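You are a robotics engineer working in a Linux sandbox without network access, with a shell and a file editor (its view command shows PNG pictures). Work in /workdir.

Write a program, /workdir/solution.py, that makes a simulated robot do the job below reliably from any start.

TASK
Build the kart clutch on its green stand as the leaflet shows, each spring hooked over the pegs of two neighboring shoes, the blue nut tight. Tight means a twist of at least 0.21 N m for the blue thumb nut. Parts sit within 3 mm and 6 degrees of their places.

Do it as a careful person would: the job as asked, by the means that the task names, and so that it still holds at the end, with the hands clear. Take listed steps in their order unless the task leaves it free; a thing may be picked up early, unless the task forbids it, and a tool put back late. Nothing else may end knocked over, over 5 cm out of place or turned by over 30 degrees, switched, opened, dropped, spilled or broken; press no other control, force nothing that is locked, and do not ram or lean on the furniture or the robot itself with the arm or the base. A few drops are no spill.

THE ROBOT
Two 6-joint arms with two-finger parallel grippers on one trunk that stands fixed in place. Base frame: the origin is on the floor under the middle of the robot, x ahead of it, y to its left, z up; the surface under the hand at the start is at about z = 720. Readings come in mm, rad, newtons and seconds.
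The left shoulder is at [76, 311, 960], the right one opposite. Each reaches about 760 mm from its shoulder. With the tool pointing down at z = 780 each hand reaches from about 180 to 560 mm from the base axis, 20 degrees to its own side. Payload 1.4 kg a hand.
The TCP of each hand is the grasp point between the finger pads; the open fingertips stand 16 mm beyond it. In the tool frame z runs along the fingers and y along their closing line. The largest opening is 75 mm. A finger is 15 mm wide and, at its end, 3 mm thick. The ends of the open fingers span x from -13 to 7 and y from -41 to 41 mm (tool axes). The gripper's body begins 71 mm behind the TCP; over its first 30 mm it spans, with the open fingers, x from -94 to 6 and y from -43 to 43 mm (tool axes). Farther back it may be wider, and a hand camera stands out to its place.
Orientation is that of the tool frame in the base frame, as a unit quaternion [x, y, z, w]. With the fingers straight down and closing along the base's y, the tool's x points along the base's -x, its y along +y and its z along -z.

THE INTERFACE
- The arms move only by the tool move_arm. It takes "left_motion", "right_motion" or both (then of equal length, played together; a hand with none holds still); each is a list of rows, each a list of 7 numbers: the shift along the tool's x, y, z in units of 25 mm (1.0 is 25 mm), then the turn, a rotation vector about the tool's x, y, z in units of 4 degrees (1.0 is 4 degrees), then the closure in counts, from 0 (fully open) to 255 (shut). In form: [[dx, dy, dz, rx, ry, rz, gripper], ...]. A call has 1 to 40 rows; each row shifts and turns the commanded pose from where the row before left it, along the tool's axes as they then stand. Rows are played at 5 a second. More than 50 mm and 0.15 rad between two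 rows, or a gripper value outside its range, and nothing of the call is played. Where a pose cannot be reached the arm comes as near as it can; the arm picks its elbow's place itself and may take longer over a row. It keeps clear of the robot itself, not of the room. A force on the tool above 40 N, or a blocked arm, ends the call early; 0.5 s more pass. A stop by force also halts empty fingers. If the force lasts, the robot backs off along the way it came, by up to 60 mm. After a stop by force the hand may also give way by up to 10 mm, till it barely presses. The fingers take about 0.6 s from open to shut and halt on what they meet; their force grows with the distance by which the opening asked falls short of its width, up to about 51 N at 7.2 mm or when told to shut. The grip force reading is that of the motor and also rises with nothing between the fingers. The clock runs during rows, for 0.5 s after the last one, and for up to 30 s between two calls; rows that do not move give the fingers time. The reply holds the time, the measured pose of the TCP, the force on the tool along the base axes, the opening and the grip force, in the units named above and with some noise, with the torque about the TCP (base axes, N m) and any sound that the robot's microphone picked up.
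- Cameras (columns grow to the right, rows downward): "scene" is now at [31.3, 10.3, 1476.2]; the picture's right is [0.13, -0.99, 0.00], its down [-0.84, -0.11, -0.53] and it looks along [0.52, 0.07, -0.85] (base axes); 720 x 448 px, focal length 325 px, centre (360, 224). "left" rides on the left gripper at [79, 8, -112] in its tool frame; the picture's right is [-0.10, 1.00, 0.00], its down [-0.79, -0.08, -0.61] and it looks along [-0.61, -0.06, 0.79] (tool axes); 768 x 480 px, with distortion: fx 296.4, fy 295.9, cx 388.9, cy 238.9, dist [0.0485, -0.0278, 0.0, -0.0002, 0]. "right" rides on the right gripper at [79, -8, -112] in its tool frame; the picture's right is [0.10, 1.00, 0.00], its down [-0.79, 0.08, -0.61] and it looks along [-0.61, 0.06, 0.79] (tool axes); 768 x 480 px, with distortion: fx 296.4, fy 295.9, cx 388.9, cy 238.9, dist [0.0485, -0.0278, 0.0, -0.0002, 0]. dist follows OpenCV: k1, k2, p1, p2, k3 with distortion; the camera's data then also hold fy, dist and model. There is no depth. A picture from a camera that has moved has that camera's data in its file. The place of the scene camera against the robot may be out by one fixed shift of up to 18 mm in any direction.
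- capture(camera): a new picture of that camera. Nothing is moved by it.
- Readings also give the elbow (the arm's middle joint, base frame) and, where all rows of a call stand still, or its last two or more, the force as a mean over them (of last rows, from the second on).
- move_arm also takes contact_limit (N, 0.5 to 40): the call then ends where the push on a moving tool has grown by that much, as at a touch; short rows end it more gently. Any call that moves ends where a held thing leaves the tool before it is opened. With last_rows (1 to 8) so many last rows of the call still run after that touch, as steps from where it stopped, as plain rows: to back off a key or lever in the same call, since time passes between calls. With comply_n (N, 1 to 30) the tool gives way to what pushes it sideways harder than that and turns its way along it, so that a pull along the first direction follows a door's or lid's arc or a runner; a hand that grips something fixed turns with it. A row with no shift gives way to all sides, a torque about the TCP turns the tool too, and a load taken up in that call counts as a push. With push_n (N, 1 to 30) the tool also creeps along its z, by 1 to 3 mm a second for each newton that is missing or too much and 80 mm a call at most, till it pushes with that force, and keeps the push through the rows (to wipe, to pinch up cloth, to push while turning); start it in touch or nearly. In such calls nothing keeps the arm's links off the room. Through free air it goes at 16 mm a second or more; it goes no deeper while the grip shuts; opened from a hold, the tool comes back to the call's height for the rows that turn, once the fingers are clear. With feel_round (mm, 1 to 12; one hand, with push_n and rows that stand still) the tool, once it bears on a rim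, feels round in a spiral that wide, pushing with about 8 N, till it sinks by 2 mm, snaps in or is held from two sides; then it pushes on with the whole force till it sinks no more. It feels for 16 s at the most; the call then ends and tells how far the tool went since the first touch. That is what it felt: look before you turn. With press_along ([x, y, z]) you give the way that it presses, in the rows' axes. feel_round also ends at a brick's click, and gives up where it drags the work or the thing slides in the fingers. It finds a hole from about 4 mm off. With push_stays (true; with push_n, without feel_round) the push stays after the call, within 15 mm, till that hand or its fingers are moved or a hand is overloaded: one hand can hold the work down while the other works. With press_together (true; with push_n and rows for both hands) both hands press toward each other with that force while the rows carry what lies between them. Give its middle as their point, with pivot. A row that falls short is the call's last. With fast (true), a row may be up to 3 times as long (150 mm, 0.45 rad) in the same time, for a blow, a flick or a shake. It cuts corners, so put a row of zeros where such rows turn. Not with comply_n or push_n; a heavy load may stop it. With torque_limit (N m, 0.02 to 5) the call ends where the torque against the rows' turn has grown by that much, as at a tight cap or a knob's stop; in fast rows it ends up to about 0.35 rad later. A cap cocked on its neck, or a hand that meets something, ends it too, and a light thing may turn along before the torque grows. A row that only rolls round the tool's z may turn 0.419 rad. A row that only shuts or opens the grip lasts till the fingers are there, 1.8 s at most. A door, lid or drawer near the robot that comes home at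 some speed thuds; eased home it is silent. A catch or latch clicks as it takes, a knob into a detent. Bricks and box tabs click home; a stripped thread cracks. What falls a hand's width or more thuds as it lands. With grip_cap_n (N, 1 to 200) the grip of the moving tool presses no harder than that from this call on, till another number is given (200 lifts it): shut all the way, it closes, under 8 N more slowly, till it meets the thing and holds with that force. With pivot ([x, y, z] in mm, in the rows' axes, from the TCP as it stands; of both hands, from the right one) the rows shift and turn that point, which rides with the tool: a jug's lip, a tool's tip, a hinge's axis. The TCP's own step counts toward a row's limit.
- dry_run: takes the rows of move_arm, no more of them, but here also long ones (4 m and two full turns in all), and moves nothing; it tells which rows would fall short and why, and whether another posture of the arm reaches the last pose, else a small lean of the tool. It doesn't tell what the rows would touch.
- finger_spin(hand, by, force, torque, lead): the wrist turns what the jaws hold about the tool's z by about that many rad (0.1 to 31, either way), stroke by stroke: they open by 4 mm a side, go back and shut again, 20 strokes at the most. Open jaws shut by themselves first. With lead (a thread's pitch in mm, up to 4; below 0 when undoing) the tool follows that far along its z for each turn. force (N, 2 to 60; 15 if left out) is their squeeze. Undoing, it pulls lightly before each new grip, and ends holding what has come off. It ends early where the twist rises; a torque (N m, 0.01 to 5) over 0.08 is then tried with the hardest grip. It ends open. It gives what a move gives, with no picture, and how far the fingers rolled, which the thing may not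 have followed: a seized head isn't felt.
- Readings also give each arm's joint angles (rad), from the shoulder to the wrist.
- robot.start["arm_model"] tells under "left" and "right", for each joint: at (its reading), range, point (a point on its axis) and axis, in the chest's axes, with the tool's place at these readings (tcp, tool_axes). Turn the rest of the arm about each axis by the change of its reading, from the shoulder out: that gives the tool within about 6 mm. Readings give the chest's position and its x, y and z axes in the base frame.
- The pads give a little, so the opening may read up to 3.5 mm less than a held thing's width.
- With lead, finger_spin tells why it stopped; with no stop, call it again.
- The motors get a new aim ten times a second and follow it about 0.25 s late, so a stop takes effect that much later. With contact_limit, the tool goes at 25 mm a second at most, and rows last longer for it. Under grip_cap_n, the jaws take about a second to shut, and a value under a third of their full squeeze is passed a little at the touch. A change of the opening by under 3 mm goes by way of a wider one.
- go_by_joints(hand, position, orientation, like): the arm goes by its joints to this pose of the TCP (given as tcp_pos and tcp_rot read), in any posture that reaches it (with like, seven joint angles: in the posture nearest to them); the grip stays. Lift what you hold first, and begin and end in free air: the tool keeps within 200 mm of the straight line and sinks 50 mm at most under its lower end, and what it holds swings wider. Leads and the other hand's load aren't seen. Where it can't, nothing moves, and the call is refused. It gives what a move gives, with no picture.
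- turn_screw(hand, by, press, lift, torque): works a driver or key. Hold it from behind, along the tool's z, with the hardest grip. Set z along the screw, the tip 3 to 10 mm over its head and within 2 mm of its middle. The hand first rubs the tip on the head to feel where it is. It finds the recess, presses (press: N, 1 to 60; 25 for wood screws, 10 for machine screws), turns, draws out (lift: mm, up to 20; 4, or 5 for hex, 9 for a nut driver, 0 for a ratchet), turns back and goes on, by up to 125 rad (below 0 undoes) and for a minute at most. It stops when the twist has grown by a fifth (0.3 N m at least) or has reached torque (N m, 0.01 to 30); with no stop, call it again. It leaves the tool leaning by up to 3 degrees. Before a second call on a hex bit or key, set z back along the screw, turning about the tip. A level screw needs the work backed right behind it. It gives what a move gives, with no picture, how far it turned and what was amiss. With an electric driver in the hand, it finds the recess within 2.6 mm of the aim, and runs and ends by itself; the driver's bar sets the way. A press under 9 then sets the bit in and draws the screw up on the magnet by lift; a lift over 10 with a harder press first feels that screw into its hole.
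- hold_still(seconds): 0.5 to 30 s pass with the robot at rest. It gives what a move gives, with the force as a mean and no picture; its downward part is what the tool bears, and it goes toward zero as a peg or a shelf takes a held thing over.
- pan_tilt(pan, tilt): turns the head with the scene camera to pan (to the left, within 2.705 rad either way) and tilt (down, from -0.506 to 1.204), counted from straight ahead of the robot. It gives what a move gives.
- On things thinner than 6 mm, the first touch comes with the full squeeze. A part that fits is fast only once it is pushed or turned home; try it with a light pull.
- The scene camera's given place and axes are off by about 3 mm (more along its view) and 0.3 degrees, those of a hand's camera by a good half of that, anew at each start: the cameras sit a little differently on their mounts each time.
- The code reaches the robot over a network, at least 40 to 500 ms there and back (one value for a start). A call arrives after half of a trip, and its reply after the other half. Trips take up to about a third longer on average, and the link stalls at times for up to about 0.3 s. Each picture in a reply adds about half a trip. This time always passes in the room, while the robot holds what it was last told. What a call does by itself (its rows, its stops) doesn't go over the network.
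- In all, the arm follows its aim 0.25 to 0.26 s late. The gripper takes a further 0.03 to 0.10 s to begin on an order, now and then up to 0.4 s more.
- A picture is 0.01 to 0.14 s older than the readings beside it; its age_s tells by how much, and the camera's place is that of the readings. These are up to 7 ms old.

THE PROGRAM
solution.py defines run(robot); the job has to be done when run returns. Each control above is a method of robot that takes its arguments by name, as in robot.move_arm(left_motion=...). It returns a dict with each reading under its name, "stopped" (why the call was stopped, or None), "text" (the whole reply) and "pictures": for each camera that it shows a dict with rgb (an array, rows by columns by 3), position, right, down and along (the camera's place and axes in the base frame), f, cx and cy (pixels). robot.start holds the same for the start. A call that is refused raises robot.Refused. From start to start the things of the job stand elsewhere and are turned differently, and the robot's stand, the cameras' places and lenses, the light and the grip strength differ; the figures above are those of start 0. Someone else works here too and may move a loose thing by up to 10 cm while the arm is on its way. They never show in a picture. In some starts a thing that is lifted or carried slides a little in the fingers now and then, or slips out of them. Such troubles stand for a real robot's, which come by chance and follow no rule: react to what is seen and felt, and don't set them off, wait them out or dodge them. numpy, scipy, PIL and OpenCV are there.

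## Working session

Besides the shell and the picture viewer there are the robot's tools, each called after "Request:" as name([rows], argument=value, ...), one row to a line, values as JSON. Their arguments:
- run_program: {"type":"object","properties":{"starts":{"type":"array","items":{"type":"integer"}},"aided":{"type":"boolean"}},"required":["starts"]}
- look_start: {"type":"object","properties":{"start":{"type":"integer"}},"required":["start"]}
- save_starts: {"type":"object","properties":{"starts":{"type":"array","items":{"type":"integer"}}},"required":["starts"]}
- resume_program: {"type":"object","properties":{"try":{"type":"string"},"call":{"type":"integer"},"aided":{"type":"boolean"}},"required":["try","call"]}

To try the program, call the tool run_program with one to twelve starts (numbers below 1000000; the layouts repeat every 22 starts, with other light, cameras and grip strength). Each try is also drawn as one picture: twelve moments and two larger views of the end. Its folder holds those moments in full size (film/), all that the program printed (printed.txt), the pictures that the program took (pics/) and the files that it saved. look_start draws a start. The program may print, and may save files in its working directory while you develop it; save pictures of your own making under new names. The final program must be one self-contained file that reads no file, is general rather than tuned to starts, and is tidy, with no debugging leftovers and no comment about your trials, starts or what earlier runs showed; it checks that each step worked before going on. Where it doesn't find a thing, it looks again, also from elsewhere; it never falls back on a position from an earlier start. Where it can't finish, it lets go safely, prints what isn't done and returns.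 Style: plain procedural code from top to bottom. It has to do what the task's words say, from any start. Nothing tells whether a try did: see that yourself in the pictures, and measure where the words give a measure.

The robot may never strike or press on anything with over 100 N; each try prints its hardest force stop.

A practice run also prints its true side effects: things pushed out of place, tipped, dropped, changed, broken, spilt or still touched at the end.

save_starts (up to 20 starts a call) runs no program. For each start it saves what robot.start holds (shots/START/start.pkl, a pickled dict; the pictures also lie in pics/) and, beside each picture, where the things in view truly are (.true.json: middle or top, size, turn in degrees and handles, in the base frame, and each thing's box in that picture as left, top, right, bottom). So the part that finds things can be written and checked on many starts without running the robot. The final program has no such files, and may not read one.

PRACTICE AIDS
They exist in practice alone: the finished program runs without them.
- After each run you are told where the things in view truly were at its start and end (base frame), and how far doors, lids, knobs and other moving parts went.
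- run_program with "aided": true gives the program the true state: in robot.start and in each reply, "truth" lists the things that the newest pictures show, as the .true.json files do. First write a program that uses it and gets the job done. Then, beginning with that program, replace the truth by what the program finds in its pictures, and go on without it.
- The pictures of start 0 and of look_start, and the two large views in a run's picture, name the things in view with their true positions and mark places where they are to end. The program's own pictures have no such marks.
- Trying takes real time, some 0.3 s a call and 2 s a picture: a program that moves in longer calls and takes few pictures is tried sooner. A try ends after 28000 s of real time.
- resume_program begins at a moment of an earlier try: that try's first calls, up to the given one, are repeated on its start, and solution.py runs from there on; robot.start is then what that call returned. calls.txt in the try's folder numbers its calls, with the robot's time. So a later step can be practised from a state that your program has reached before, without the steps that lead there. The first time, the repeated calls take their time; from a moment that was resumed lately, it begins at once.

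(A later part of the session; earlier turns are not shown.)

Request:
run_program(starts=[2,5,11])

```text
start 2: the program ran to its end; ended at 245 s after 133 calls; force stops 0; side effects: none; picture: runs/011_start2/film.png
truly, at the start (base frame, mm): black spacer middle [353.0, 403.0, 724.0], turned 67.0 degrees; drive plate middle [322.0, 27.0, 729.0], turned 35.0 degrees; clutch shoe middle [550.0, -88.0, 732.0], turned -153.0 degrees; brass weight middle [563.0, -283.0, 736.0], turned -44.0 degrees; red spring middle [408.0, -232.0, 735.0], turned -89.0 degrees; clutch shoe middle [441.0, -101.0, 732.0], turned -15.0 degrees; red spring middle [458.0, -232.0, 735.0], turned -89.0 degrees; clutch shoe middle [435.0, -6.0, 732.0], turned 160.0 degrees; brass weight middle [634.0, -371.0, 732.0], turned -180.0 degrees; red spring middle [508.0, -231.0, 735.0], turned -89.0 degrees; clutch shoe middle [311.0, -139.0, 732.0], turned 170.0 degrees; red spring middle [558.0, -231.0, 735.0], turned -89.0 degrees; bronze bush middle [453.0, 478.0, 740.0], turned -125.0 degrees; gold grease guard middle [389.0, 266.0, 725.0], turned 138.0 degrees; clutch drum middle [609.0, 55.0, 745.0], turned 28.0 degrees; thrust washer middle [483.0, -279.0, 733.0], turned -89.0 degrees
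truly, at the end (base frame, mm): drive plate middle [460.0, 100.0, 767.0], turned -88.0 degrees; clutch shoe middle [550.0, -88.0, 732.0], turned -153.0 degrees; brass weight middle [563.0, -283.0, 736.0], turned -44.0 degrees; red spring middle [408.0, -232.0, 735.0], turned -89.0 degrees; clutch shoe middle [441.0, -101.0, 732.0], turned -15.0 degrees; brass weight middle [647.0, -94.0, 732.0], turned -25.0 degrees; red spring middle [458.0, -232.0, 735.0], turned -89.0 degrees; clutch shoe middle [435.0, 98.0, 782.0], turned 177.0 degrees; brass weight middle [634.0, -371.0, 732.0], turned -180.0 degrees; red spring middle [508.0, -231.0, 735.0], turned -89.0 degrees; clutch shoe middle [311.0, -139.0, 732.0], turned 170.0 degrees; brass weight middle [623.0, -278.0, 732.0], turned 138.0 degrees; red spring middle [558.0, -231.0, 735.0], turned -89.0 degrees; bronze bush middle [453.0, 478.0, 740.0], turned -125.0 degrees; gold grease guard middle [389.0, 266.0, 725.0], turned 138.0 degrees; clutch drum middle [609.0, 55.0, 745.0], turned 28.0 degrees
Traceback (most recent call last):
  File "solution.py", line 1580, in run
    try: real_run(robot)
         ~~~~~~~~^^^^^^^
  File "solution.py", line 1526, in run
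    advance(this)
    ~~~~~~~^^^^^^
  File "solution.py", line 1507, in advance
    pick(plan, seats)
    ~~~~^^^^^^^^^^^^^
  File "solution.py", line 1391, in pick
    raise Setback("the fingers missed the %s" % part.kind)
<run_path>.Setback: the fingers missed the shoe

start 5: the program ran to its end; ended at 135 s after 48 calls; force stops 0; side effects: none; picture: runs/011_start5/film.png
truly, at the start (base frame, mm): black spacer middle [424.0, 318.0, 724.0], turned -102.0 degrees; drive plate middle [295.0, 137.0, 729.0], turned -157.0 degrees; clutch shoe middle [442.0, -108.0, 732.0], turned 66.0 degrees; red spring middle [415.0, -295.0, 735.0], turned -90.0 degrees; clutch shoe middle [435.0, -446.0, 732.0], turned 164.0 degrees; brass weight middle [706.0, -368.0, 732.0], turned -20.0 degrees; red spring middle [465.0, -295.0, 735.0], turned -90.0 degrees; clutch shoe middle [580.0, -98.0, 732.0], turned 109.0 degrees; brass weight middle [619.0, -21.0, 732.0], turned 38.0 degrees; red spring middle [515.0, -295.0, 735.0], turned -90.0 degrees; clutch shoe middle [246.0, -241.0, 732.0], turned -148.0 degrees; brass weight middle [376.0, -119.0, 732.0], turned 139.0 degrees; red spring middle [565.0, -295.0, 735.0], turned -90.0 degrees; bronze bush middle [545.0, 1.0, 740.0], turned 87.0 degrees; gold grease guard middle [267.0, 340.0, 725.0], turned -109.0 degrees; clutch drum middle [610.0, 178.0, 745.0], turned -137.0 degrees
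truly, at the end (base frame, mm): black spacer middle [471.0, 256.0, 724.0], turned -102.0 degrees; drive plate middle [295.0, 137.0, 729.0], turned -157.0 degrees; clutch shoe middle [442.0, -108.0, 732.0], turned 66.0 degrees; brass weight middle [616.0, -152.0, 732.0], turned -26.0 degrees; red spring middle [415.0, -295.0, 735.0], turned -90.0 degrees; clutch shoe middle [435.0, -446.0, 732.0], turned 164.0 degrees; brass weight middle [706.0, -368.0, 732.0], turned -20.0 degrees; red spring middle [465.0, -295.0, 735.0], turned -90.0 degrees; clutch shoe middle [580.0, -98.0, 732.0], turned 109.0 degrees; brass weight middle [619.0, -21.0, 732.0], turned 38.0 degrees; red spring middle [515.0, -295.0, 735.0], turned -90.0 degrees; clutch shoe middle [246.0, -241.0, 732.0], turned -148.0 degrees; red spring middle [565.0, -295.0, 735.0], turned -90.0 degrees; bronze bush middle [545.0, 1.0, 740.0], turned 87.0 degrees; gold grease guard middle [267.0, 340.0, 725.0], turned -109.0 degrees; clutch drum middle [610.0, 178.0, 745.0], turned -137.0 degrees
Traceback (most recent call last):
  File "solution.py", line 1580, in run
    try: real_run(robot)
         ~~~~~~~~^^^^^^^
  File "solution.py", line 1526, in run
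    advance(this)
    ~~~~~~~^^^^^^
  File "solution.py", line 1507, in advance
    pick(plan, seats)
    ~~~~^^^^^^^^^^^^^
  File "solution.py", line 1371, in pick
    raise Setback("the %s is not where it was" % part.kind)
<run_path>.Setback: the spacer is not where it was

start 11: the program ran to its end; ended at 1090 s after 619 calls; force stops 0; side effects: none; picture: runs/011_start11/film.png
truly, at the start (base frame, mm): black spacer middle [658.0, 224.0, 724.0], turned -175.0 degrees; drive plate middle [290.0, 125.0, 729.0], turned -69.0 degrees; clutch shoe middle [409.0, 182.0, 732.0], turned 86.0 degrees; brass weight middle [693.0, -251.0, 732.0], turned 77.0 degrees; red spring middle [428.0, -255.0, 735.0], turned -74.0 degrees; clutch shoe middle [243.0, -215.0, 732.0], turned 85.0 degrees; brass weight middle [444.0, -49.0, 732.0], turned 141.0 degrees; red spring middle [476.0, -240.0, 735.0], turned -74.0 degrees; clutch shoe middle [596.0, -94.0, 732.0], turned 67.0 degrees; brass weight middle [698.0, -330.0, 732.0], turned 120.0 degrees; red spring middle [524.0, -226.0, 735.0], turned -74.0 degrees; clutch shoe middle [328.0, -32.0, 732.0], turned -50.0 degrees; brass weight middle [264.0, -33.0, 732.0], turned 147.0 degrees; red spring middle [572.0, -212.0, 735.0], turned -74.0 degrees; bronze bush middle [379.0, 276.0, 740.0], turned 135.0 degrees; gold grease guard middle [518.0, 323.0, 725.0], turned -86.0 degrees
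truly, at the end (base frame, mm): clutch shoe middle [427.0, 47.0, 775.0], turned -174.0 degrees; red spring middle [431.0, 21.0, 783.0], turned -63.0 degrees; clutch shoe middle [457.0, 82.0, 775.0], turned 93.0 degrees; clutch shoe middle [562.0, 25.0, 736.0], turned 153.0 degrees; bronze bush middle [234.0, 303.0, 732.0], turned -65.0 degrees; gold grease guard middle [460.0, 46.0, 793.0], turned -135.0 degrees; clutch drum middle [455.0, 78.0, 789.0], turned 8.0 degrees; thrust washer middle [499.0, 125.0, 728.0], turned -167.0 degrees; blue thumb nut middle [257.0, 333.0, 728.0], turned -115.0 degrees; parts board middle [500.0, -234.0, 727.0], turned -74.0 degrees; leaflet middle [840.0, 2.0, 853.0], turned -83.0 degrees
```

```bash
cd /workdir && ls && wc -l src/*.py && cat mk.sh && ls runs | tail -20
```

```text
__pycache__
ba0.py
ba1.py
ba2.py
ba3.py
ba4.py
crop.py
dev.py
dims.py
dims2.py
g
kin0.py
meas.py
mk.sh
pics
runs
shots
solution.py
src
start0
t1.py
t10.py
t11.py
t12.py
t13.py
t14.py
t15.py
t16.py
t17.py
t18.py
t19.py
t2.py
t20.py
t21.py
t22.py
t3.py
t30.py
t31.py
t32.py
t33.py
t4.py
t5.py
t6.py
t7.py
t8.py
t9.py
tl.py
v
  268 src/act.py
  203 src/cal.py
   56 src/dbg.py
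   22 src/e1.py
   88 src/find.py
   26 src/hand.py
  125 src/kin.py
  129 src/know.py
  208 src/mot.py
  203 src/plan.py
  164 src/see.py
   94 src/shape.py
   40 src/x1.py
   32 src/x2.py
   45 src/x3.py
   57 src/x4.py
   33 src/x_common.py
 1793 total
#!/usr/bin/env python3
# mk.sh [final] [stop=kind] [resume=run:call] [extra=file]
import sys,pickle,py_compile
opt=dict((a.split('=')+[''])[:2] for a in sys.argv[1:])
parts=[open(f'/workdir/src/{n}.py').read().strip('\n') for n in 'kin cal shape hand see find mot know plan act job'.split() if __import__('os').path.exists(f'/workdir/src/{n}.py')]
if 'extra' in opt: parts.append(open(f"/workdir/src/{opt['extra']}.py").read())
s='\n\n\n'.join(parts)+'\n'
if 'final' in opt:
    out=[]
    for l in s.split('\n'):
        if l.endswith('#D'): continue
        out.append(l[4:-len('  #U')] if l.endswith('  #U') else l)
    s='\n'.join(out)
else:
    s+='\n\n'+open('/workdir/src/dbg.py').read()+f"STOP_AT={opt.get('stop')!r}\n"
    if 'resume' in opt:
        r,c=opt['resume'].split(':');cks=pickle.load(open(f'/workdir/runs/{r}/dev.pkl','rb'))[0]
        s+='RESUME=%r\n'%[k for k in cks if pickle.loads(k)[0]==int(c)]
open('/workdir/solution.py','w').write(s);py_compile.compile('/workdir/solution.py',doraise=True)
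002_start1
003_start0
004_start0
005_start0
005_start3
006_start1
006_start11
006_start14
006_start17
006_start2
006_start5
007_start2
008_start2
008_start5
009_start2
009_start5
010_start2
011_start11
011_start2
011_start5
```

```bash
cd /workdir && cat src/kin.py src/cal.py src/shape.py
```

```text
import itertools
import math
from types import SimpleNamespace

import numpy as np
import cv2
from scipy.spatial import ConvexHull
from scipy.spatial.distance import cdist
from scipy.spatial.transform import Rotation

SIDE = {"left": 1.0, "right": -1.0}
LIMITS = np.array([[-2.583, 3.019], [-1.535, 2.059], [0.035, 3.054], [-1.535, 1.535], [0.035, 3.106], [-2.059, 2.059]])
UP = np.array([0.0, 0.0, 1.0])


def unit(v):
    v = np.asarray(v, float)
    return v / np.linalg.norm(v)


def rot(v):
    return cv2.Rodrigues(np.asarray(v, float))[0]


def rotvec(R):
    return Rotation.from_matrix(R).as_rotvec()


def pose(R=None, p=(0, 0, 0)):
    T = np.eye(4)
    if R is not None:
        T[:3, :3] = R
    T[:3, 3] = p
    return T


def inv(T):
    return pose(T[:3, :3].T, -T[:3, :3].T @ T[:3, 3])


def apply(T, pts):
    return np.asarray(pts, float) @ T[:3, :3].T + T[:3, 3]


def shifted(T, by):
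    return pose(T[:3, :3], T[:3, 3] + by)


def heading(v):
    return math.atan2(v[1], v[0])


def wrap(a):
    return (a + math.pi) % (2 * math.pi) - math.pi


def geometry(hand):
    s = SIDE[hand]
    points = np.array([[60, 300 * s, 960], [80, 300 * s, 960], [80, 300 * s, 1224], [20, 300 * s, 1469], [20, 300 * s, 1543], [20, 300 * s, 1543]], float)
    axes = np.array([[0, 0, -s], [0, 1, 0], [0, 1, 0], [0, 1, 0], [-s, 0, 0], [0, 1, 0]], float)
    tool = pose(np.array([[1, 0, 0], [0, 0, s], [0, -s, 0]], float).T, [64, 133.7 * s, 1543])
    return points, axes, tool


def chain(hand, q):
    points, axes, tool = geometry(hand)
    T = np.eye(4)
    P, A = [], []
    for p, a, angle in zip(points, axes, q):
        P.append(apply(T, p))
        A.append(T[:3, :3] @ a)
        R = rot(a * angle)
        T = T @ pose(R, p - R @ p)
    return T @ tool, np.array(P), np.array(A)


def fk(hand, q):
    return chain(hand, q)[0]


def ik(hand, T):
    """Joint angles (elbow up) for a tool pose, or None."""
    s = SIDE[hand]
    w = T[:3, 3] - 44 * T[:3, 0] - 166.3 * T[:3, 2] - [60, 300 * s, 960]
    az = math.atan2(w[1], w[0])
    R = rot([0, 0, -az]) @ T[:3, :3]
    z = R[:, 2]
    q5 = math.acos(np.clip(-s * z[1], -1, 1))
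    pitch = math.atan2(z[0], z[2]) % (2 * math.pi)
    r = math.hypot(w[0], w[1]) - 20 - 74 * math.sin(pitch)
    h = w[2] - 74 * math.cos(pitch)
    fore, bend = math.hypot(60, 245), math.atan2(60, 245)
    c = (r * r + h * h - 264 ** 2 - fore ** 2) / (2 * 264 * fore)
    if abs(c) > 1:
        return None
    e = math.acos(c)
    q2 = math.atan2(r, h) - math.atan2(fore * math.sin(e), 264 + fore * math.cos(e))
    q3 = e + bend
    x = rot([s * q5, 0, 0]) @ rot([0, -pitch, 0]) @ R[:, 0]
    return np.array([-s * az, q2, q3, wrap(pitch - q2 - q3), q5, math.atan2(-x[2], x[0])])


def margin(q):
    if q is None:
        return -1.0
    return min(np.min(q - LIMITS[:, 0]), np.min(LIMITS[:, 1] - q), q[2] - 0.42, q[1] + 0.47)


def tool_axes(azimuth, tilt=0.0, roll=0.0):
    """Fingers down, leaning by tilt toward azimuth, camera at the back, then rolled about the fingers."""
    return rot([0, 0, azimuth]) @ rot([0, -tilt, 0]) @ np.diag([-1.0, 1.0, -1.0]) @ rot([0, 0, roll])


def joints(reply, hand):
    return np.delete(np.array(reply[hand + "_joint angles"], float), 2)


def read_pose(reply, hand):
    return pose(Rotation.from_quat(reply[hand + "_tcp_rot"]).as_matrix(), reply[hand + "_tcp_pos"])


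def camera_pose(pic):
    R = np.array([pic["right"], pic["down"], pic["along"]], float).T
    u, _, vt = np.linalg.svd(R)
    return pose(u @ vt, pic["position"])
TABLE = 720.0
W = SimpleNamespace()

# Per arm: joint offsets, arm mount (shift, tilt), camera mount, sag under load, backlash, wrist play.
MODEL_MEAN = np.r_[np.zeros(6), 0, 0, 0, 0, -0.01, np.zeros(6), 9e-4, 4e-4, 3e-3, 3e-3, 2.3e-3, 9e-4, 5e-4, 9e-4, 1.2e-3, 1.3e-3, 3e-3, 2e-3, 2e-3]
MODEL_SIGMA = np.r_[.04, .03, .03, .04, .05, .08, 3, 3, 3, .008, .015, 0.4, 0.4, 0.5, .003, .003, .003, 4e-4, 6e-4, 2e-3, 3e-3, np.full(6, 6e-4), np.full(3, 1.2e-3)]
NM = len(MODEL_MEAN)
JOINT_SCATTER = np.array([1.4, 0.8, 0.8, 1.2, 1.5, 1.5]) * 1e-3


def skew(v):
    v = np.asarray(v, float)
    out = np.zeros(v.shape[:-1] + (3, 3))
    out[..., 2, 1], out[..., 0, 2], out[..., 1, 0] = v[..., 0], v[..., 1], v[..., 2]
    return out - np.swapaxes(out, -1, -2)


def gravity_torque(hand, q):
    T, P, A = chain(hand, q)
    masses = [(1, (P[1] + P[2]) / 2, 1.4), (2, (P[2] + P[3]) / 2, 1.0), (3, (P[3] + P[4]) / 2, 0.5), (5, T[:3, 3] - 110 * T[:3, 2] - 40 * T[:3, 0], 1.0)]
    torque = np.zeros(6)
    for last, c, m in masses:
        arm = c - P[:last + 1]
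        torque[:last + 1] += 9.81e-3 * m * (arm[:, 0] * A[:last + 1, 1] - arm[:, 1] * A[:last + 1, 0])
    return torque


def joint_terms(hand, q, slack):
    """How the model's parameters add to the motor angles."""
    g = gravity_torque(hand, q)
    B = np.zeros((6, NM))
    B[:, :6] = np.eye(6)
    B[1:5, 17:21] = np.diag(g[1:5])
    B[:, 21:27] = -np.diag(slack)
    B[3:, 27:] = np.diag(np.tanh(g[3:] / 0.15))
    return B


def arm_mount(hand):
    m = W.model[hand]
    root = np.array([60, 300 * SIDE[hand], 960])
    R = rot([m[9], m[10], 0])
    return pose(R, root + m[6:9] - R @ root)


def camera_mount(hand):
    m = W.model[hand]
    return W.mount[hand] @ pose(rot(m[14:17]), m[11:14])


def true_tool(hand, q, slack=np.zeros(6)):
    return arm_mount(hand) @ fk(hand, q + joint_terms(hand, q, slack) @ W.model[hand])


def motor_angles(hand, T):
    link = ik(hand, inv(arm_mount(hand)) @ T)
    return None if link is None else link - joint_terms(hand, link - W.model[hand][:6], np.zeros(6)) @ W.model[hand]


def model_camera(shot):
    """The camera's pose by the arm model, with its derivatives by the parameters and by the joints."""
    hand = shot.hand
    B = joint_terms(hand, shot.q, shot.slack)
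    T, P, A = chain(hand, shot.q + B @ W.model[hand] + shot.scatter)
    M = arm_mount(hand)
    C = M @ T @ camera_mount(hand)
    P, A = apply(M, P), A @ M[:3, :3].T
    J = np.vstack([np.cross(A, C[:3, 3] - P).T, A.T])
    D = J @ B
    D[:3, 6:9] = np.eye(3)
    D[:3, 9:11] = -skew(C[:3, 3] - P[0])[:, :2]
    D[3:5, 9:11] = np.eye(2)
    D[:3, 11:14] = D[3:, 14:17] = C[:3, :3]
    return C, D, J


def lens(pic):
    return np.array([[pic["f"], 0, pic["cx"]], [0, pic.get("fy", pic["f"]), pic["cy"]], [0, 0, 1.0]]), np.array(pic.get("dist", np.zeros(5)), float)


def pixels(shot, x):
    """Pixels of points given in the camera's frame."""
    u = x[..., :2] / np.maximum(x[..., 2:], 1e-3)
    r2 = np.minimum((u ** 2).sum(-1, keepdims=True), 2.6)
    u = u * (1 + shot.dist[0] * r2 + shot.dist[1] * r2 ** 2)
    return u * shot.K[[0, 1], [0, 1]] + shot.K[:2, 2]


def project(shot, pts):
    return pixels(shot, apply(inv(shot.C), pts))


def rays(shot, uv):
    d = (np.asarray(uv, float) - shot.K[:2, 2]) / shot.K[[0, 1], [0, 1]]
    u = d
    for _ in range(5):
        r2 = np.minimum((u ** 2).sum(-1, keepdims=True), 2.6)
        u = d / (1 + shot.dist[0] * r2 + shot.dist[1] * r2 ** 2)
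    return np.concatenate([u, np.ones_like(u[..., :1])], -1)


def on_plane(C, d, z):
    w = d @ C[:3, :3].T
    return C[:3, 3] + w * (z - C[2, 3]) / np.minimum(w[..., 2:], -1e-6)


def sample(image, uv):
    flat = uv.reshape(-1, 2).astype(np.float32)
    n = len(flat)
    grid = np.resize(flat, (-(-n // 1000) * 1000, 2)).reshape(-1, 1000, 2)
    out = cv2.remap(image, grid, None, cv2.INTER_LINEAR, borderMode=cv2.BORDER_REPLICATE)
    return out.reshape((-1,) + image.shape[2:])[:n].reshape(uv.shape[:-1] + image.shape[2:])


def grain_features(shot):
    """SIFT features of the bench's grain, found in a top-down copy of the picture."""
    xs, ys = np.meshgrid(np.arange(190.0, 720), np.arange(-600.0, 660))
    x = apply(inv(shot.C), np.stack([xs, ys, np.full(xs.shape, TABLE)], -1))
    uv = pixels(shot, x)
    ok = (np.linalg.norm(x[..., :2], axis=-1) < 1.55 * x[..., 2]) & (np.linalg.norm(x, axis=-1) < 540)
    ok &= (uv > 3).all(-1) & (uv < [764, 476]).all(-1) & ~((uv[..., 1] > 182) & (abs(uv[..., 0] - 389) < 255))
    if ok.sum() < 5000:
        return None
    left, top, w, h = cv2.boundingRect(ok.astype(np.uint8))
    uv, ok = uv[top:top + h, left:left + w], ok[top:top + h, left:left + w]
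    rgb = np.log(sample(shot.rgb.astype(np.float32), uv) + 5)
    soft = cv2.GaussianBlur(rgb, (0, 0), 1.5)
    wood = abs(soft[..., 0] - soft[..., 2] - np.median((soft[..., 0] - soft[..., 2])[ok])) < 0.17
    wood &= soft[..., 1] > np.median(soft[..., 1][ok]) - 0.45
    mask = cv2.erode((ok & wood).astype(np.uint8), np.ones((9, 9), np.uint8))
    grey = rgb.mean(-1)
    detail = cv2.GaussianBlur(grey, (0, 0), 0.8) - cv2.GaussianBlur(grey, (0, 0), 5)
    points, codes = cv2.SIFT_create(1500, contrastThreshold=0.015).detectAndCompute(np.clip(detail * 1000 + 128, 0, 255).astype(np.uint8), mask)
    if len(points) < 20:
        return None
    xy = np.array([k.pt for k in points]) + [190 + left, -600 + top]
    return xy, codes, rays(shot, project(shot, np.c_[xy, np.full(len(xy), TABLE)]))


def grain_matches(shots):
    features = [grain_features(s) for s in shots]
    matches = []
    for i, j in itertools.combinations(range(len(shots)), 2):
        if features[i] is None or features[j] is None:
            continue
        (xa, ca, ra), (xb, cb, rb) = features[i], features[j]
        gap = (ca ** 2).sum(1)[:, None] + (cb ** 2).sum(1) - 2 * ca @ cb.T
        gap[cdist(xa, xb) > 80] = 1e9
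        best = gap.argmin(1)
        two = np.partition(gap, 1, axis=1)
        a = np.flatnonzero((two[:, 0] < 0.6 * two[:, 1]) & (two[:, 1] < 1e8))
        if len(a) < 14:
            continue
        H, inliers = cv2.findHomography(xa[a], xb[best[a]], cv2.RANSAC, 1.2)
        if H is not None and inliers.sum() >= 14:
            a = a[inliers.ravel() > 0]
            matches.append((i, j, ra[a], rb[best[a]]))
    return matches


def table_points(C, d):
    """Where rays meet the bench, how that changes with the camera's pose, and a pixel's size there."""
    X = on_plane(C, d, TABLE)
    w = X - C[:3, 3]
    slide = np.eye(3)[:2] - (w[:, :2] / w[:, 2:])[:, :, None] * UP
    return X[:, :2], np.concatenate([slide, -slide @ skew(w)], 2), (w ** 2).sum(1) / (C[2, 3] - TABLE) / 296


def calibrate(shots):
    """Fits both arm models so that all pictures agree on the bench's grain. Tells how many pictures took part."""
    matches = grain_matches(shots)
    n = len(shots)
    x = mean = np.r_[W.model["left"], W.model["right"], np.zeros(6 * n)]
    weight = np.r_[MODEL_SIGMA, MODEL_SIGMA, np.tile(JOINT_SCATTER, n)] ** -2.0
    for step in range(22):
        A = np.zeros((6 * n, len(x)))
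        for i, s in enumerate(shots):
            s.C, D, J = model_camera(s)
            first = 0 if s.hand == "left" else NM
            A[6 * i:6 * i + 6, first:first + NM] = D
            A[6 * i:6 * i + 6, 2 * NM + 6 * i:2 * NM + 6 * i + 6] = J
        H, g = np.zeros((6 * n, 6 * n)), np.zeros(6 * n)
        agree = np.zeros(n)
        for i, j, a, b in matches:
            Xa, Ja, sa = table_points(shots[i].C, a)
            Xb, Jb, sb = table_points(shots[j].C, b)
            size = np.hypot(sa, sb) / 1.4
            r = (Xa - Xb) / size[:, None]
            miss = np.linalg.norm(r, axis=1)
            w = min(1, 40 / len(a)) / 0.4 ** 2 / (1 + (miss / max(0.6, 30 * 0.65 ** step)) ** 2) ** 2
            J = np.concatenate([Ja, -Jb], 2) / size[:, None, None]
            at = np.r_[6 * i:6 * i + 6, 6 * j:6 * j + 6]
            H[np.ix_(at, at)] += np.einsum("n,nak,nal->kl", w, J, J)
            g[at] += np.einsum("n,nak,na->k", w, J, r)
            agree[[i, j]] += (miss < 0.8).sum()
        info = A.T @ H @ A + np.diag(weight)
        x = x - np.linalg.solve(info, A.T @ g + weight * (x - mean))
        W.model = {"left": x[:NM], "right": x[NM:2 * NM]}
        for i, s in enumerate(shots):
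            s.scatter = x[2 * NM + 6 * i:2 * NM + 6 * i + 6]
    cov = np.linalg.inv(info)
    W.model_cov = {"left": cov[:NM, :NM], "right": cov[NM:2 * NM, NM:2 * NM]}
    return {hand: sum(s.hand == hand and a > 25 for s, a in zip(shots, agree)) for hand in SIDE}
def arc(radius, at=(0, 0), span=180):
    a = np.radians(np.linspace(-span, span, max(14, round(radius * span / 40)), endpoint=span < 180))
    return radius * np.c_[np.cos(a), np.sin(a)] + at


def oblong(length, width, at=(0, 0)):
    return np.array([[1, -1], [1, 1], [-1, 1], [-1, -1]]) * [length / 2, width / 2] + at


def dee(radius, flat):
    """A circle with a flat toward +x."""
    return -arc(radius, span=180 - math.degrees(math.acos(flat / radius)))


def cog(tip, root, teeth):
    a = (np.repeat(np.arange(teeth), 4) + np.tile([-0.36, -0.07, 0.07, 0.36], teeth)) * 2 * math.pi / teeth
    return np.c_[np.cos(a), np.sin(a)] * np.tile([root, tip, tip, root], teeth)[:, None]


def prism(outline, low, high, hole=False, frame=None):
    return SimpleNamespace(outline=outline[::-1] if hole else outline, low=low, high=high, hole=hole, frame=frame)


def prism_edges(p):
    """Points on a prism's edges: place, direction, the normals of the two faces, and whether it shows only as an outline."""
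    rows = []
    step = np.roll(p.outline, -1, 0) - p.outline
    along = np.c_[step / np.linalg.norm(step, axis=1)[:, None], np.zeros(len(step))]
    out = np.cross(along, UP)
    height = p.high - p.low
    for i, corner in enumerate(p.outline):
        n = max(1, round(np.linalg.norm(step[i]) / 1.5))
        for k in range(n):
            xy = corner + step[i] * (k + 0.5) / n
            rows.append([*xy, p.high, *along[i], *out[i], *UP, 0])
            rows.append([*xy, p.low, *along[i], *out[i], *-UP, 0])
        n = round(height / 2)
        for k in range(n if n > 1 else 0):
            rows.append([*corner, p.low + height * (k + 0.5) / n, *UP, *out[i - 1], *out[i], out[i] @ out[i - 1] > 0.8])
    rows = np.array(rows)
    if p.frame is not None:
        rows[:, :12] = (rows[:, :12].reshape(-1, 3) @ p.frame[:3, :3].T).reshape(-1, 12)
        rows[:, :3] += p.frame[:3, 3]
    return rows


def solid(*prisms):
    """A part made of prisms: its edges and a map of its heights, at four cells to the millimetre."""
    edges = [prism_edges(p) for p in prisms]
    rows = np.vstack(edges)
    half = math.ceil(abs(rows[:, :2]).max()) + 2
    relief = np.zeros((8 * half, 8 * half), np.float32)
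    for p in prisms:
        if p.frame is None:
            cv2.fillPoly(relief, [np.round((p.outline + half) * 64).astype(np.int32)], p.low if p.hole else p.high, shift=4)
    j, i = np.nonzero(relief[::16, ::16])
    cloud = np.vstack([rows[rows[:, 2] > 0, :3], np.c_[4 * i - half, 4 * j - half, relief[16 * j, 16 * i]]])
    cloud = cloud[np.unique(np.round(cloud / 2.5), axis=0, return_index=True)[1]]
    cloud = cloud[np.argsort(-cloud[:, 2], kind="stable")]
    tops = cloud[np.unique(np.round(cloud[:, :2] / 12), axis=0, return_index=True)[1]]
    return SimpleNamespace(cloud=cloud, tops=tops, points=rows[:, :3], along=rows[:, 3:6], faces=rows[:, 6:12].reshape(-1, 2, 3), smooth=rows[:, 12] > 0, relief=relief, half=half,
                           height=rows[:, 2].max(), radius=np.linalg.norm(rows[:, :2], axis=1).max(), prisms=prisms, owner=np.repeat(np.arange(len(edges)), [len(e) for e in edges]))


def ring(outer, inner, high):
    return prism(arc(outer), 0, high), prism(arc(inner), 0, high, hole=True)


def turn(angle, p=(0, 0, 0)):
    return pose(rot(UP * angle), p)


LUG = 35.5
PEG = np.array([4.65, 13.85])
POCKET = np.array([-8.0, 12.3])
EYE = 18.75
QUARTERS = [k * math.pi / 2 for k in range(4)]
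SHAPES = {
    "stand": solid(prism(oblong(130.1, 130.1), 0, 10), prism(arc(19.85), 10, 28), prism(dee(9.3, 7.4), 28, 93.8), prism(arc(4.5), 93.8, 108.5)),
    "board": solid(prism(oblong(124, 196), 0, 4), prism(oblong(28, 196, (-48, 0)), 4, 16), prism(oblong(13, 196), 4, 11.3), prism(oblong(15, 60, (48, 0)), 4, 12)),
    "spacer": solid(*ring(14.8, 10.2, 8)),
    "plate": solid(prism(arc(48), 0, 4.8), prism(arc(13.6), 4.8, 17.6), prism(dee(9.7, 7.9), 0, 17.6, hole=True),
                   *[prism(oblong(8.8, 4.6, (LUG, 0)) @ rot(UP * a)[:2, :2].T, 4.8, 18) for a in QUARTERS]),
    "shoe": solid(prism(np.vstack([arc(48.1, (-LUG, 0), 41.1), arc(22.5, (-LUG, 0), 41.1)[::-1]]), 0, 16), prism(oblong(10.7, 6.7), 0, 16, hole=True),
                  prism(arc(4.85, POCKET), 0, 16, hole=True), prism(arc(1.35, PEG), 16, 23.5), prism(arc(1.35, PEG * [1, -1]), 16, 23.5)),
    "weight": solid(prism(arc(4.4), 0, 25)),
    "spring": solid(prism(arc(3.55), -11.8, 11.8, frame=pose(rot([0, math.pi / 2, 0]), [0, 0, 3.7])),
                    *[prism(arc(r, (x, 0)), 3.5, 3.9, hole=r < 3) for x in (-EYE, EYE) for r in (4, 2.5)]),
    "bush": solid(*ring(12.35, 9.7, 40)),
    "guard": solid(prism(arc(46), 0, 1.3), prism(arc(16.3), 1.3, 10.3), prism(arc(13.2), 0, 10.3, hole=True)),
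    "drum": solid(prism(arc(53), 0, 35), prism(cog(21, 15.5, 12), 43, 50), prism(arc(13.5), 0, 50, hole=True)),
    "washer": solid(*ring(14.7, 5.5, 2.8)),
    "nut": solid(*ring(15.9, 5.1, 12)),
}
```

```bash
cd /workdir && cat src/hand.py src/see.py src/find.py
```

```text
def slab(*levels):
    """Corners of a convex piece, from rectangles given as (z, x0, x1, y0, y1)."""
    return np.array([[x, y, z] for z, x0, x1, y0, y1 in levels for x in (x0, x1) for y in (y0, y1)], float)


TIP = np.array([0.0, 0.0, 16.0])
FINGER = [slab((16, -6.5, 6.5, 0, 3), (-16, -35, 7.5, 0, 8)), slab((-16, -35, 7.5, 0, 8), (-42, -60, 8, 0, 21), (-53, -86, 8, 0, 26), (-70, -92, 8, 0, 26))]
FINGER_OUTLINE = np.array([[-31.1, 0, -20], [-21.1, 0, -3], [-5.5, 0, 16], [6, 0, 16], [6, 2.75, 16], [7.5, 4.15, 1], [7.5, 6.6, -13], [7.5, 13.75, -30]]) + [0, 37.9, 0]
BODY = [slab((-61, -92, 8, -40, 40), (-101, -94, 8, -43, 43)), slab((-100, -80, -8, -36, 36), (-200, -80, -8, -36, 36)), slab((-108, 0, 86, -21, 21), (-136, 0, 86, -21, 21))]
FACES = [np.unique(ConvexHull(piece).equations.round(6), axis=0) for piece in FINGER + BODY]


def gripper_corners(opening):
    fingers = [(piece + [0, opening / 2, 0]) * [1, side, 1] for side in (1, -1) for piece in FINGER]
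    return fingers + BODY


def clearance(T, opening, cloud):
    """About how far the gripper at a pose stays from the bench and from a cloud of points."""
    gap = apply(T, np.vstack(gripper_corners(opening)))[:, 2].min() - TABLE
    p = apply(inv(T), cloud)
    p[:, 1] = abs(p[:, 1])
    for k, faces in enumerate(FACES):
        offsets = faces[:, 3] - (faces[:, 1] * opening / 2 if k < len(FINGER) else 0)
        gap = (p @ faces[:, :3].T + offsets).max(1).min(initial=gap)
    return gap
STRIDES = np.linspace(0, 1, 48) ** 1.5


def thing(kind, T):
    return SimpleNamespace(kind=kind, shape=SHAPES[kind], T=T, sure=False, oriented=False)


def hidden(points, eye, things):
    """Which points have one of the things between them and the eye."""
    blocked = np.zeros(len(points), bool)
    ways = (eye - points) / np.linalg.norm(eye - points, axis=1)[:, None]
    for other in things:
        shape, to_part = other.shape, inv(other.T)
        if not (np.linalg.norm(np.cross(ways, other.T[:3, 3] - eye), axis=1) < shape.radius + shape.height).any():
            continue
        p, d = apply(to_part, points), ways @ other.T[:3, :3] + 1e-9
        ends = (np.array([[-shape.half, -shape.half, 0], [shape.half, shape.half, shape.height]])[:, None] - p) / d
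        near, far = np.maximum(ends.min(0).max(1), 0.6), ends.max(0).min(1)
        at = np.flatnonzero((far > near) & ~blocked)
        t = near[at, None] + (far - near)[at, None] * STRIDES
        x = p[at, None] + t[..., None] * d[at, None]
        cell = np.clip(np.round((x[..., :2] + shape.half) * 4).astype(int), 0, 8 * shape.half - 1)
        blocked[at] = ((x[..., 2] > 0) & (x[..., 2] < shape.relief[cell[..., 1], cell[..., 0]])).any(1)
    return blocked


def free_view(shot):
    """Where the picture is not covered by the hand's own gripper."""
    mask = np.zeros(shot.rgb.shape[:2], np.uint8)
    mask[3:-3, 3:-3] = 1
    if shot.hand in SIDE:
        to_camera = inv(camera_mount(shot.hand))
        for piece in gripper_corners(shot.opening)[:-2]:
            uv = pixels(shot, apply(to_camera, piece))
            cv2.fillConvexPoly(mask, cv2.convexHull(np.round(uv).astype(np.int32)), 0)
    return cv2.erode(mask, np.ones((7, 7), np.uint8))


def prepare(shot):
    rgb = shot.rgb.astype(np.float32)
    shot.soft = cv2.GaussianBlur(np.sqrt(rgb / np.median(rgb[:200]) + 0.05), (0, 0), 0.7)
    shot.free = free_view(shot)
    return shot


def suited(shot, kind):
    """The picture as it shows a kind of part best: springs by their redness alone."""
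    if kind != "spring":
        return shot
    red = (shot.soft[..., 0] - shot.soft[..., 1]) / (shot.soft[..., 0] + shot.soft[..., 1])
    return SimpleNamespace(**{**vars(shot), "soft": np.dstack([red, red]) * 1.5})


def visible_edges(shot, group, others=()):
    """Places and directions of those edge points of a group of things that the picture should show."""
    eye = shot.C[:3, 3]
    found = []
    for part in group:
        shape = part.shape
        facing = np.einsum("nfk,nk->nf", shape.faces, apply(inv(part.T), eye) - shape.points) > 0
        at = np.flatnonzero(np.where(shape.smooth, facing[:, 0] != facing[:, 1], facing.any(1)))
        points = apply(part.T, shape.points[at])
        uv = np.round(project(shot, points)).astype(int)
        ok = shot.free[np.clip(uv[:, 1], 0, shot.free.shape[0] - 1), np.clip(uv[:, 0], 0, shot.free.shape[1] - 1)] > 0
        at = at[ok]
        lifted = shape.points[at] + 0.4 * shape.faces[at, 0] + 0.4 * shape.faces[at, 1] * [1, 1, 0] + 0.2 * UP
        at = at[~hidden(apply(part.T, lifted), eye, list(group) + list(others))]
        found.append(np.c_[apply(part.T, shape.points[at]), shape.along[at] @ part.T[:3, :3].T, at])
    found = np.vstack(found)
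    return found[:, :3], found[:, 3:6], found[:, 6].astype(int)


def edge_offsets(shot, points, along, spread):
    """For each edge point: how far across it the picture has an edge, how clear that is, and the way across."""
    uv = project(shot, points)
    run = project(shot, points + along) - uv
    run /= np.linalg.norm(run, axis=1)[:, None] + 1e-9
    across = run[:, ::-1] * [1, -1]
    steps = np.arange(-2.5 * spread - 1, 2.5 * spread + 1.01, 0.5)
    line = uv[:, None] + steps[:, None] * across[:, None]
    profile = sum(sample(shot.soft, line + k * run[:, None]) for k in (-1, 0, 1)) / 3
    slope = np.linalg.norm(profile[:, 2:] - profile[:, :-2], axis=-1)
    a, b, c = slope[:, :-2], slope[:, 1:-1], slope[:, 2:]
    offset = steps[2:-2] + 0.25 * (c - a) / np.maximum(2 * b - a - c, 1e-9)
    clear = np.where((b >= a) & (b > c), b ** 2 / (b ** 2 + 0.03 ** 2), 0)
    best = np.argmax(clear * np.sqrt(b) * np.exp(-0.5 * (steps[2:-2] / spread) ** 2), axis=1)[:, None]
    clear = np.take_along_axis(clear, best, 1)[:, 0]
    return np.where(clear > 0, np.take_along_axis(offset, best, 1)[:, 0], 0), clear, across


def align(shot, edges, frame, sigma, spread):
    """Finds the rigid motion that lays edge points onto the picture's edges. sigma: how far they may shift and turn in the frame.
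    Returns the motion and the share of the points that agree."""
    x, move = np.zeros(6), np.eye(4)
    prior = np.asarray(sigma, float) ** -2
    for step in range(12):
        if step % 4 == 0:
            points, along = edges(move)
        if len(points) < 12:
            return move, 0.0
        now = apply(move, points)
        reach = max(0.8, spread * 0.78 ** step)
        offset, clear, across = edge_offsets(shot, now, along @ move[:3, :3].T, reach)
        uv = project(shot, now)
        slope = np.stack([((project(shot, now + 0.1 * axis) - uv) * across).sum(1) * 10 for axis in frame[:3, :3].T], 1)
        J = np.c_[slope, np.cross(apply(inv(frame), now) - x[:3], slope)]
        w = clear / (1 + (offset / reach) ** 2) ** 2 * min(1, 100 / len(points)) / 0.5 ** 2
        x = x + np.linalg.solve(J.T @ (J * w[:, None]) + np.diag(prior), J.T @ (w * offset) - prior * x)
        move = frame @ pose(rot(x[3:]), x[:3]) @ inv(frame)
    return move, float(np.mean(clear * np.exp(-0.5 * (offset / 0.9) ** 2)))


def fit(shot, group, frame, sigma, others=(), spread=3.0):
    """Aligns a rigid group of things with the picture."""
    def edges(move):
        points, along, _ = visible_edges(shot, [thing(part.kind, move @ part.T) for part in group], others)
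        return apply(inv(move), points), along @ move[:3, :3]

    return align(suited(shot, group[0].kind), edges, frame, sigma, spread)


def measure_mount(shots):
    """How a hand's camera sits on its mount, from where the open fingers show in its pictures."""
    hand = shots[0].hand
    view = prepare(SimpleNamespace(**{**vars(shots[0]), "rgb": np.median([s.rgb for s in shots], 0), "C": W.mount[hand]}))
    points = np.vstack([a + (b - a) * np.linspace(0.2, 0.8, 6)[:, None] for a, b in zip(FINGER_OUTLINE, FINGER_OUTLINE[1:])])
    along = np.repeat([unit(d) for d in np.diff(FINGER_OUTLINE, axis=0)], 6, 0)
    both = [np.vstack([v, v * [1, -1, 1]]) for v in (points, along)]
    move, agree = align(view, lambda move: both, W.mount[hand], [1.6, 1.6, 2.5, 0.003, 0.003, 0.003], 7.0)
    error = inv(W.mount[hand]) @ inv(move) @ W.mount[hand]
    say("mount", hand, error[:3, 3], agree)  #D
    if agree > 0.5:
        W.model[hand][11:17] = np.r_[error[:3, 3], rotvec(error[:3, :3])]


def search(shot, part, radius, poses, others=()):
    """Tries each of the poses at all level shifts within a radius. Returns the best."""
    centre = apply(part.T, [0, 0, 0.6 * part.shape.height])
    cell = max(0.6, np.linalg.norm(centre - shot.C[:3, 3]) / shot.K[0, 0] * 1.2)
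    r = math.ceil(radius / cell)
    n = r + math.ceil((part.shape.radius + 1.5 * part.shape.height) / cell)
    xs, ys = np.meshgrid(np.arange(-n, n + 1) * cell, np.arange(-n, n + 1) * cell)
    uv = project(shot, centre + np.stack([xs, ys, 0 * xs], -1))
    flat, free = sample(suited(shot, part.kind).soft, uv), sample(shot.free, uv)
    gx, gy = cv2.Sobel(flat, -1, 1, 0) / 8, cv2.Sobel(flat, -1, 0, 1) / 8
    maps = []
    for a in np.arange(12) * math.pi / 12:
        across = ((gy * math.cos(a) - gx * math.sin(a)) ** 2).sum(-1)
        lengthwise = ((gx * math.cos(a) + gy * math.sin(a)) ** 2).sum(-1)
        strength = (across - lengthwise) / (across + 4 * lengthwise + 0.03 ** 2)
        maps.append(cv2.GaussianBlur(np.where(free > 0, np.maximum(strength, 0), 0.2).astype(np.float32), (0, 0), 0.7))
    best = (-1.0, part.T)
    for T in poses:
        points, along, _ = visible_edges(shot, [thing(part.kind, T)], others)
        keep = slice(None, None, max(1, len(points) // 150))
        a, b = (on_plane(shot.C, apply(inv(shot.C), p[keep]), centre[2])[:, :2] for p in (points, points + along))
        bins = np.round(np.arctan2(*(b - a).T[::-1]) * 12 / math.pi).astype(int) % 12
        total = np.zeros((2 * r + 1, 2 * r + 1), np.float32)
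        for k, (i, j) in zip(bins, np.clip(np.round((a - centre[:2]) / cell).astype(int) + n - r, 0, 2 * (n - r))):
            total += maps[k][j:j + 2 * r + 1, i:i + 2 * r + 1]
        _, score, _, at = cv2.minMaxLoc(total / (len(a) + 15))
        if score > best[0]:
            best = (score, pose(None, np.r_[(np.array(at) - r) * cell, 0]) @ T)
    return best[1]
def kind(count, colour, spot, period, mass):
    return SimpleNamespace(count=count, colour=colour, spot=spot, period=math.radians(period), mass=mass)


# spot: radius of the coloured patch, radius beyond which that colour ends, and the patch's height. period: the turn after which it looks alike.
KINDS = {
    "stand": kind(1, "green", (62, 95, 10), 360, 0),
    "board": kind(1, "brown", (60, 120, 10), 360, 0),
    "drum": kind(1, "dark", (50, 64, 25), 30, 0.6),
    "plate": kind(1, "grey", (45, 52, 5), 360, 0.3),
    "guard": kind(1, "brass", (43, 50, 2), 0, 0.08),
    "nut": kind(1, "blue", (14, 22, 10), 0, 0.03),
    "bush": kind(1, "bronze", (12, 30, 22), 0, 0.06),
    "spring": kind(4, "red", (6, 26, 15), 180, 0.005),
    "washer": kind(1, "steel", (14, 18, 14), 0, 0.015),
    "shoe": kind(4, "grey", (25, 38, 15), 360, 0.12),
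    "spacer": kind(1, "dark", (15, 20, 6), 0, 0.02),
    "weight": kind(4, "brass", (6, 16, 12), 0, 0.014),
}


def ramp(x, zero, one):
    return np.clip((x - zero) / (one - zero), 0, 1)


def colour_maps(rgb, seen):
    """How much each pixel has of each colour, judged against the bench's wood."""
    warm = seen & (rgb[..., 0] > 1.35 * rgb[..., 2])
    logs = np.log(rgb / np.median(rgb[warm], 0) + 0.1) - math.log(1.1)
    light, red, blue = logs[..., 1], logs[..., 0] - logs[..., 1], logs[..., 2] - logs[..., 1]
    maps = {
        "wood": ramp(abs(blue), 0.14, 0.1) * ramp(abs(red), 0.2, 0.15) * ramp(light, -0.95, -0.8),
        "green": ramp(red, -0.22, -0.34) * ramp(blue, 0.6, 0.4),
        "brown": ramp(red, 0.04, 0.08) * ramp(light, -0.2, -0.4) * ramp(blue, -0.2, -0.12),
        "dark": ramp(light, -0.55, -0.9) * ramp(abs(red), 0.18, 0.1) * ramp(blue, -0.35, -0.2),
        "grey": ramp(blue, 0.08, 0.17) * ramp(blue, 0.7, 0.5) * ramp(light, -1.3, -1.1) * ramp(red, -0.34, -0.22),
        "steel": ramp(blue, 0.08, 0.17) * ramp(light, -0.8, -0.5) * ramp(red, -0.34, -0.22),
        "brass": ramp(blue, -0.1, -0.25) * ramp(red, 0.34, 0.24),
        "blue": ramp(blue, 0.55, 0.9),
        "bronze": ramp(red, 0.22, 0.32) * ramp(blue, -0.15, -0.35),
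        "red": ramp(red, 0.25, 0.5) * ramp(blue, -0.35, -0.15),
    }
    return {name: (m * seen).astype(np.float32) for name, m in maps.items()}


def disc(radius):
    n = math.ceil(radius)
    return (np.hypot(*np.mgrid[-n:n + 1, -n:n + 1]) <= radius).astype(np.uint8)


def spot(shot, wanted, built):
    """Rough places of things by their colours, the large ones first. wanted: how many of each kind. built: things to leave out."""
    cell = 2.5
    grid = np.stack(np.meshgrid(np.arange(60, 960, cell), np.arange(-800, 860, cell), [TABLE + 10], indexing="ij"), -1)[:, :, 0]
    uv = project(shot, grid)
    maps = colour_maps(sample(shot.rgb.astype(np.float32), uv), sample(shot.free, uv) > 0)
    wood = cv2.morphologyEx((maps["wood"] > 0.5).astype(np.uint8), cv2.MORPH_OPEN, disc(4))
    labels = cv2.connectedComponents(wood)[1]
    wood = (labels == 1 + np.bincount(labels.ravel())[1:].argmax()).astype(np.uint8)
    bench = cv2.morphologyEx(wood, cv2.MORPH_CLOSE, disc(75 / cell), borderValue=0)
    inland = grid[::6, ::6][cv2.erode(bench, disc(65 / cell), borderValue=0)[::6, ::6] > 0]
    bench[np.hypot(grid[..., 0] - 60, abs(grid[..., 1]) - 300) > 790] = 0
    found = []
    for name, sort in KINDS.items():
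        inner, outer, height = sort.spot
        for _ in range(wanted.get(name, 0)):
            for part in built + found:
                if part.kind != "board":
                    outline = part.shape.points[part.shape.points[:, 2] > 11 * (part.kind == "stand")]
                    outline = on_plane(shot.C, apply(inv(shot.C) @ part.T, outline * ([1.2, 1.2, 1] if part.kind != "spring" else 0.5)), TABLE + 10)
                    cv2.fillConvexPoly(bench, cv2.convexHull(np.round((outline - grid[0, 0])[:, 1::-1] / cell).astype(np.int32)), 0)
            patch = maps[sort.colour] * bench
            within, beyond = disc(inner / cell), disc(outer / cell + 3) - np.pad(disc(outer / cell), 3)
            score = cv2.filter2D(patch, -1, within / within.sum()) - 0.6 * cv2.filter2D(maps[sort.colour], -1, beyond / beyond.sum())
            if name == "spacer":
                score = 1.5 * score - cv2.blur(patch, (3, 3))
            best = np.unravel_index(score.argmax(), score.shape)
            if score[best] < 0.2:
                break
            centre = grid[best]
            for _ in range(3):
                near = np.linalg.norm(grid - centre, axis=-1) < outer
                centre = np.average(grid[near], 0, patch[near] + 1e-6)
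            for colour in (sort.colour,) if name in ("stand", "board", "weight") else ("grey", "steel", "dark", sort.colour):
                maps[colour][near] = 0
            found.append(thing(name, turn(0, on_plane(shot.C, apply(inv(shot.C), centre), TABLE + height) - height * UP)))
            found[-1].score = score[best]  #D
    return found, inland
```

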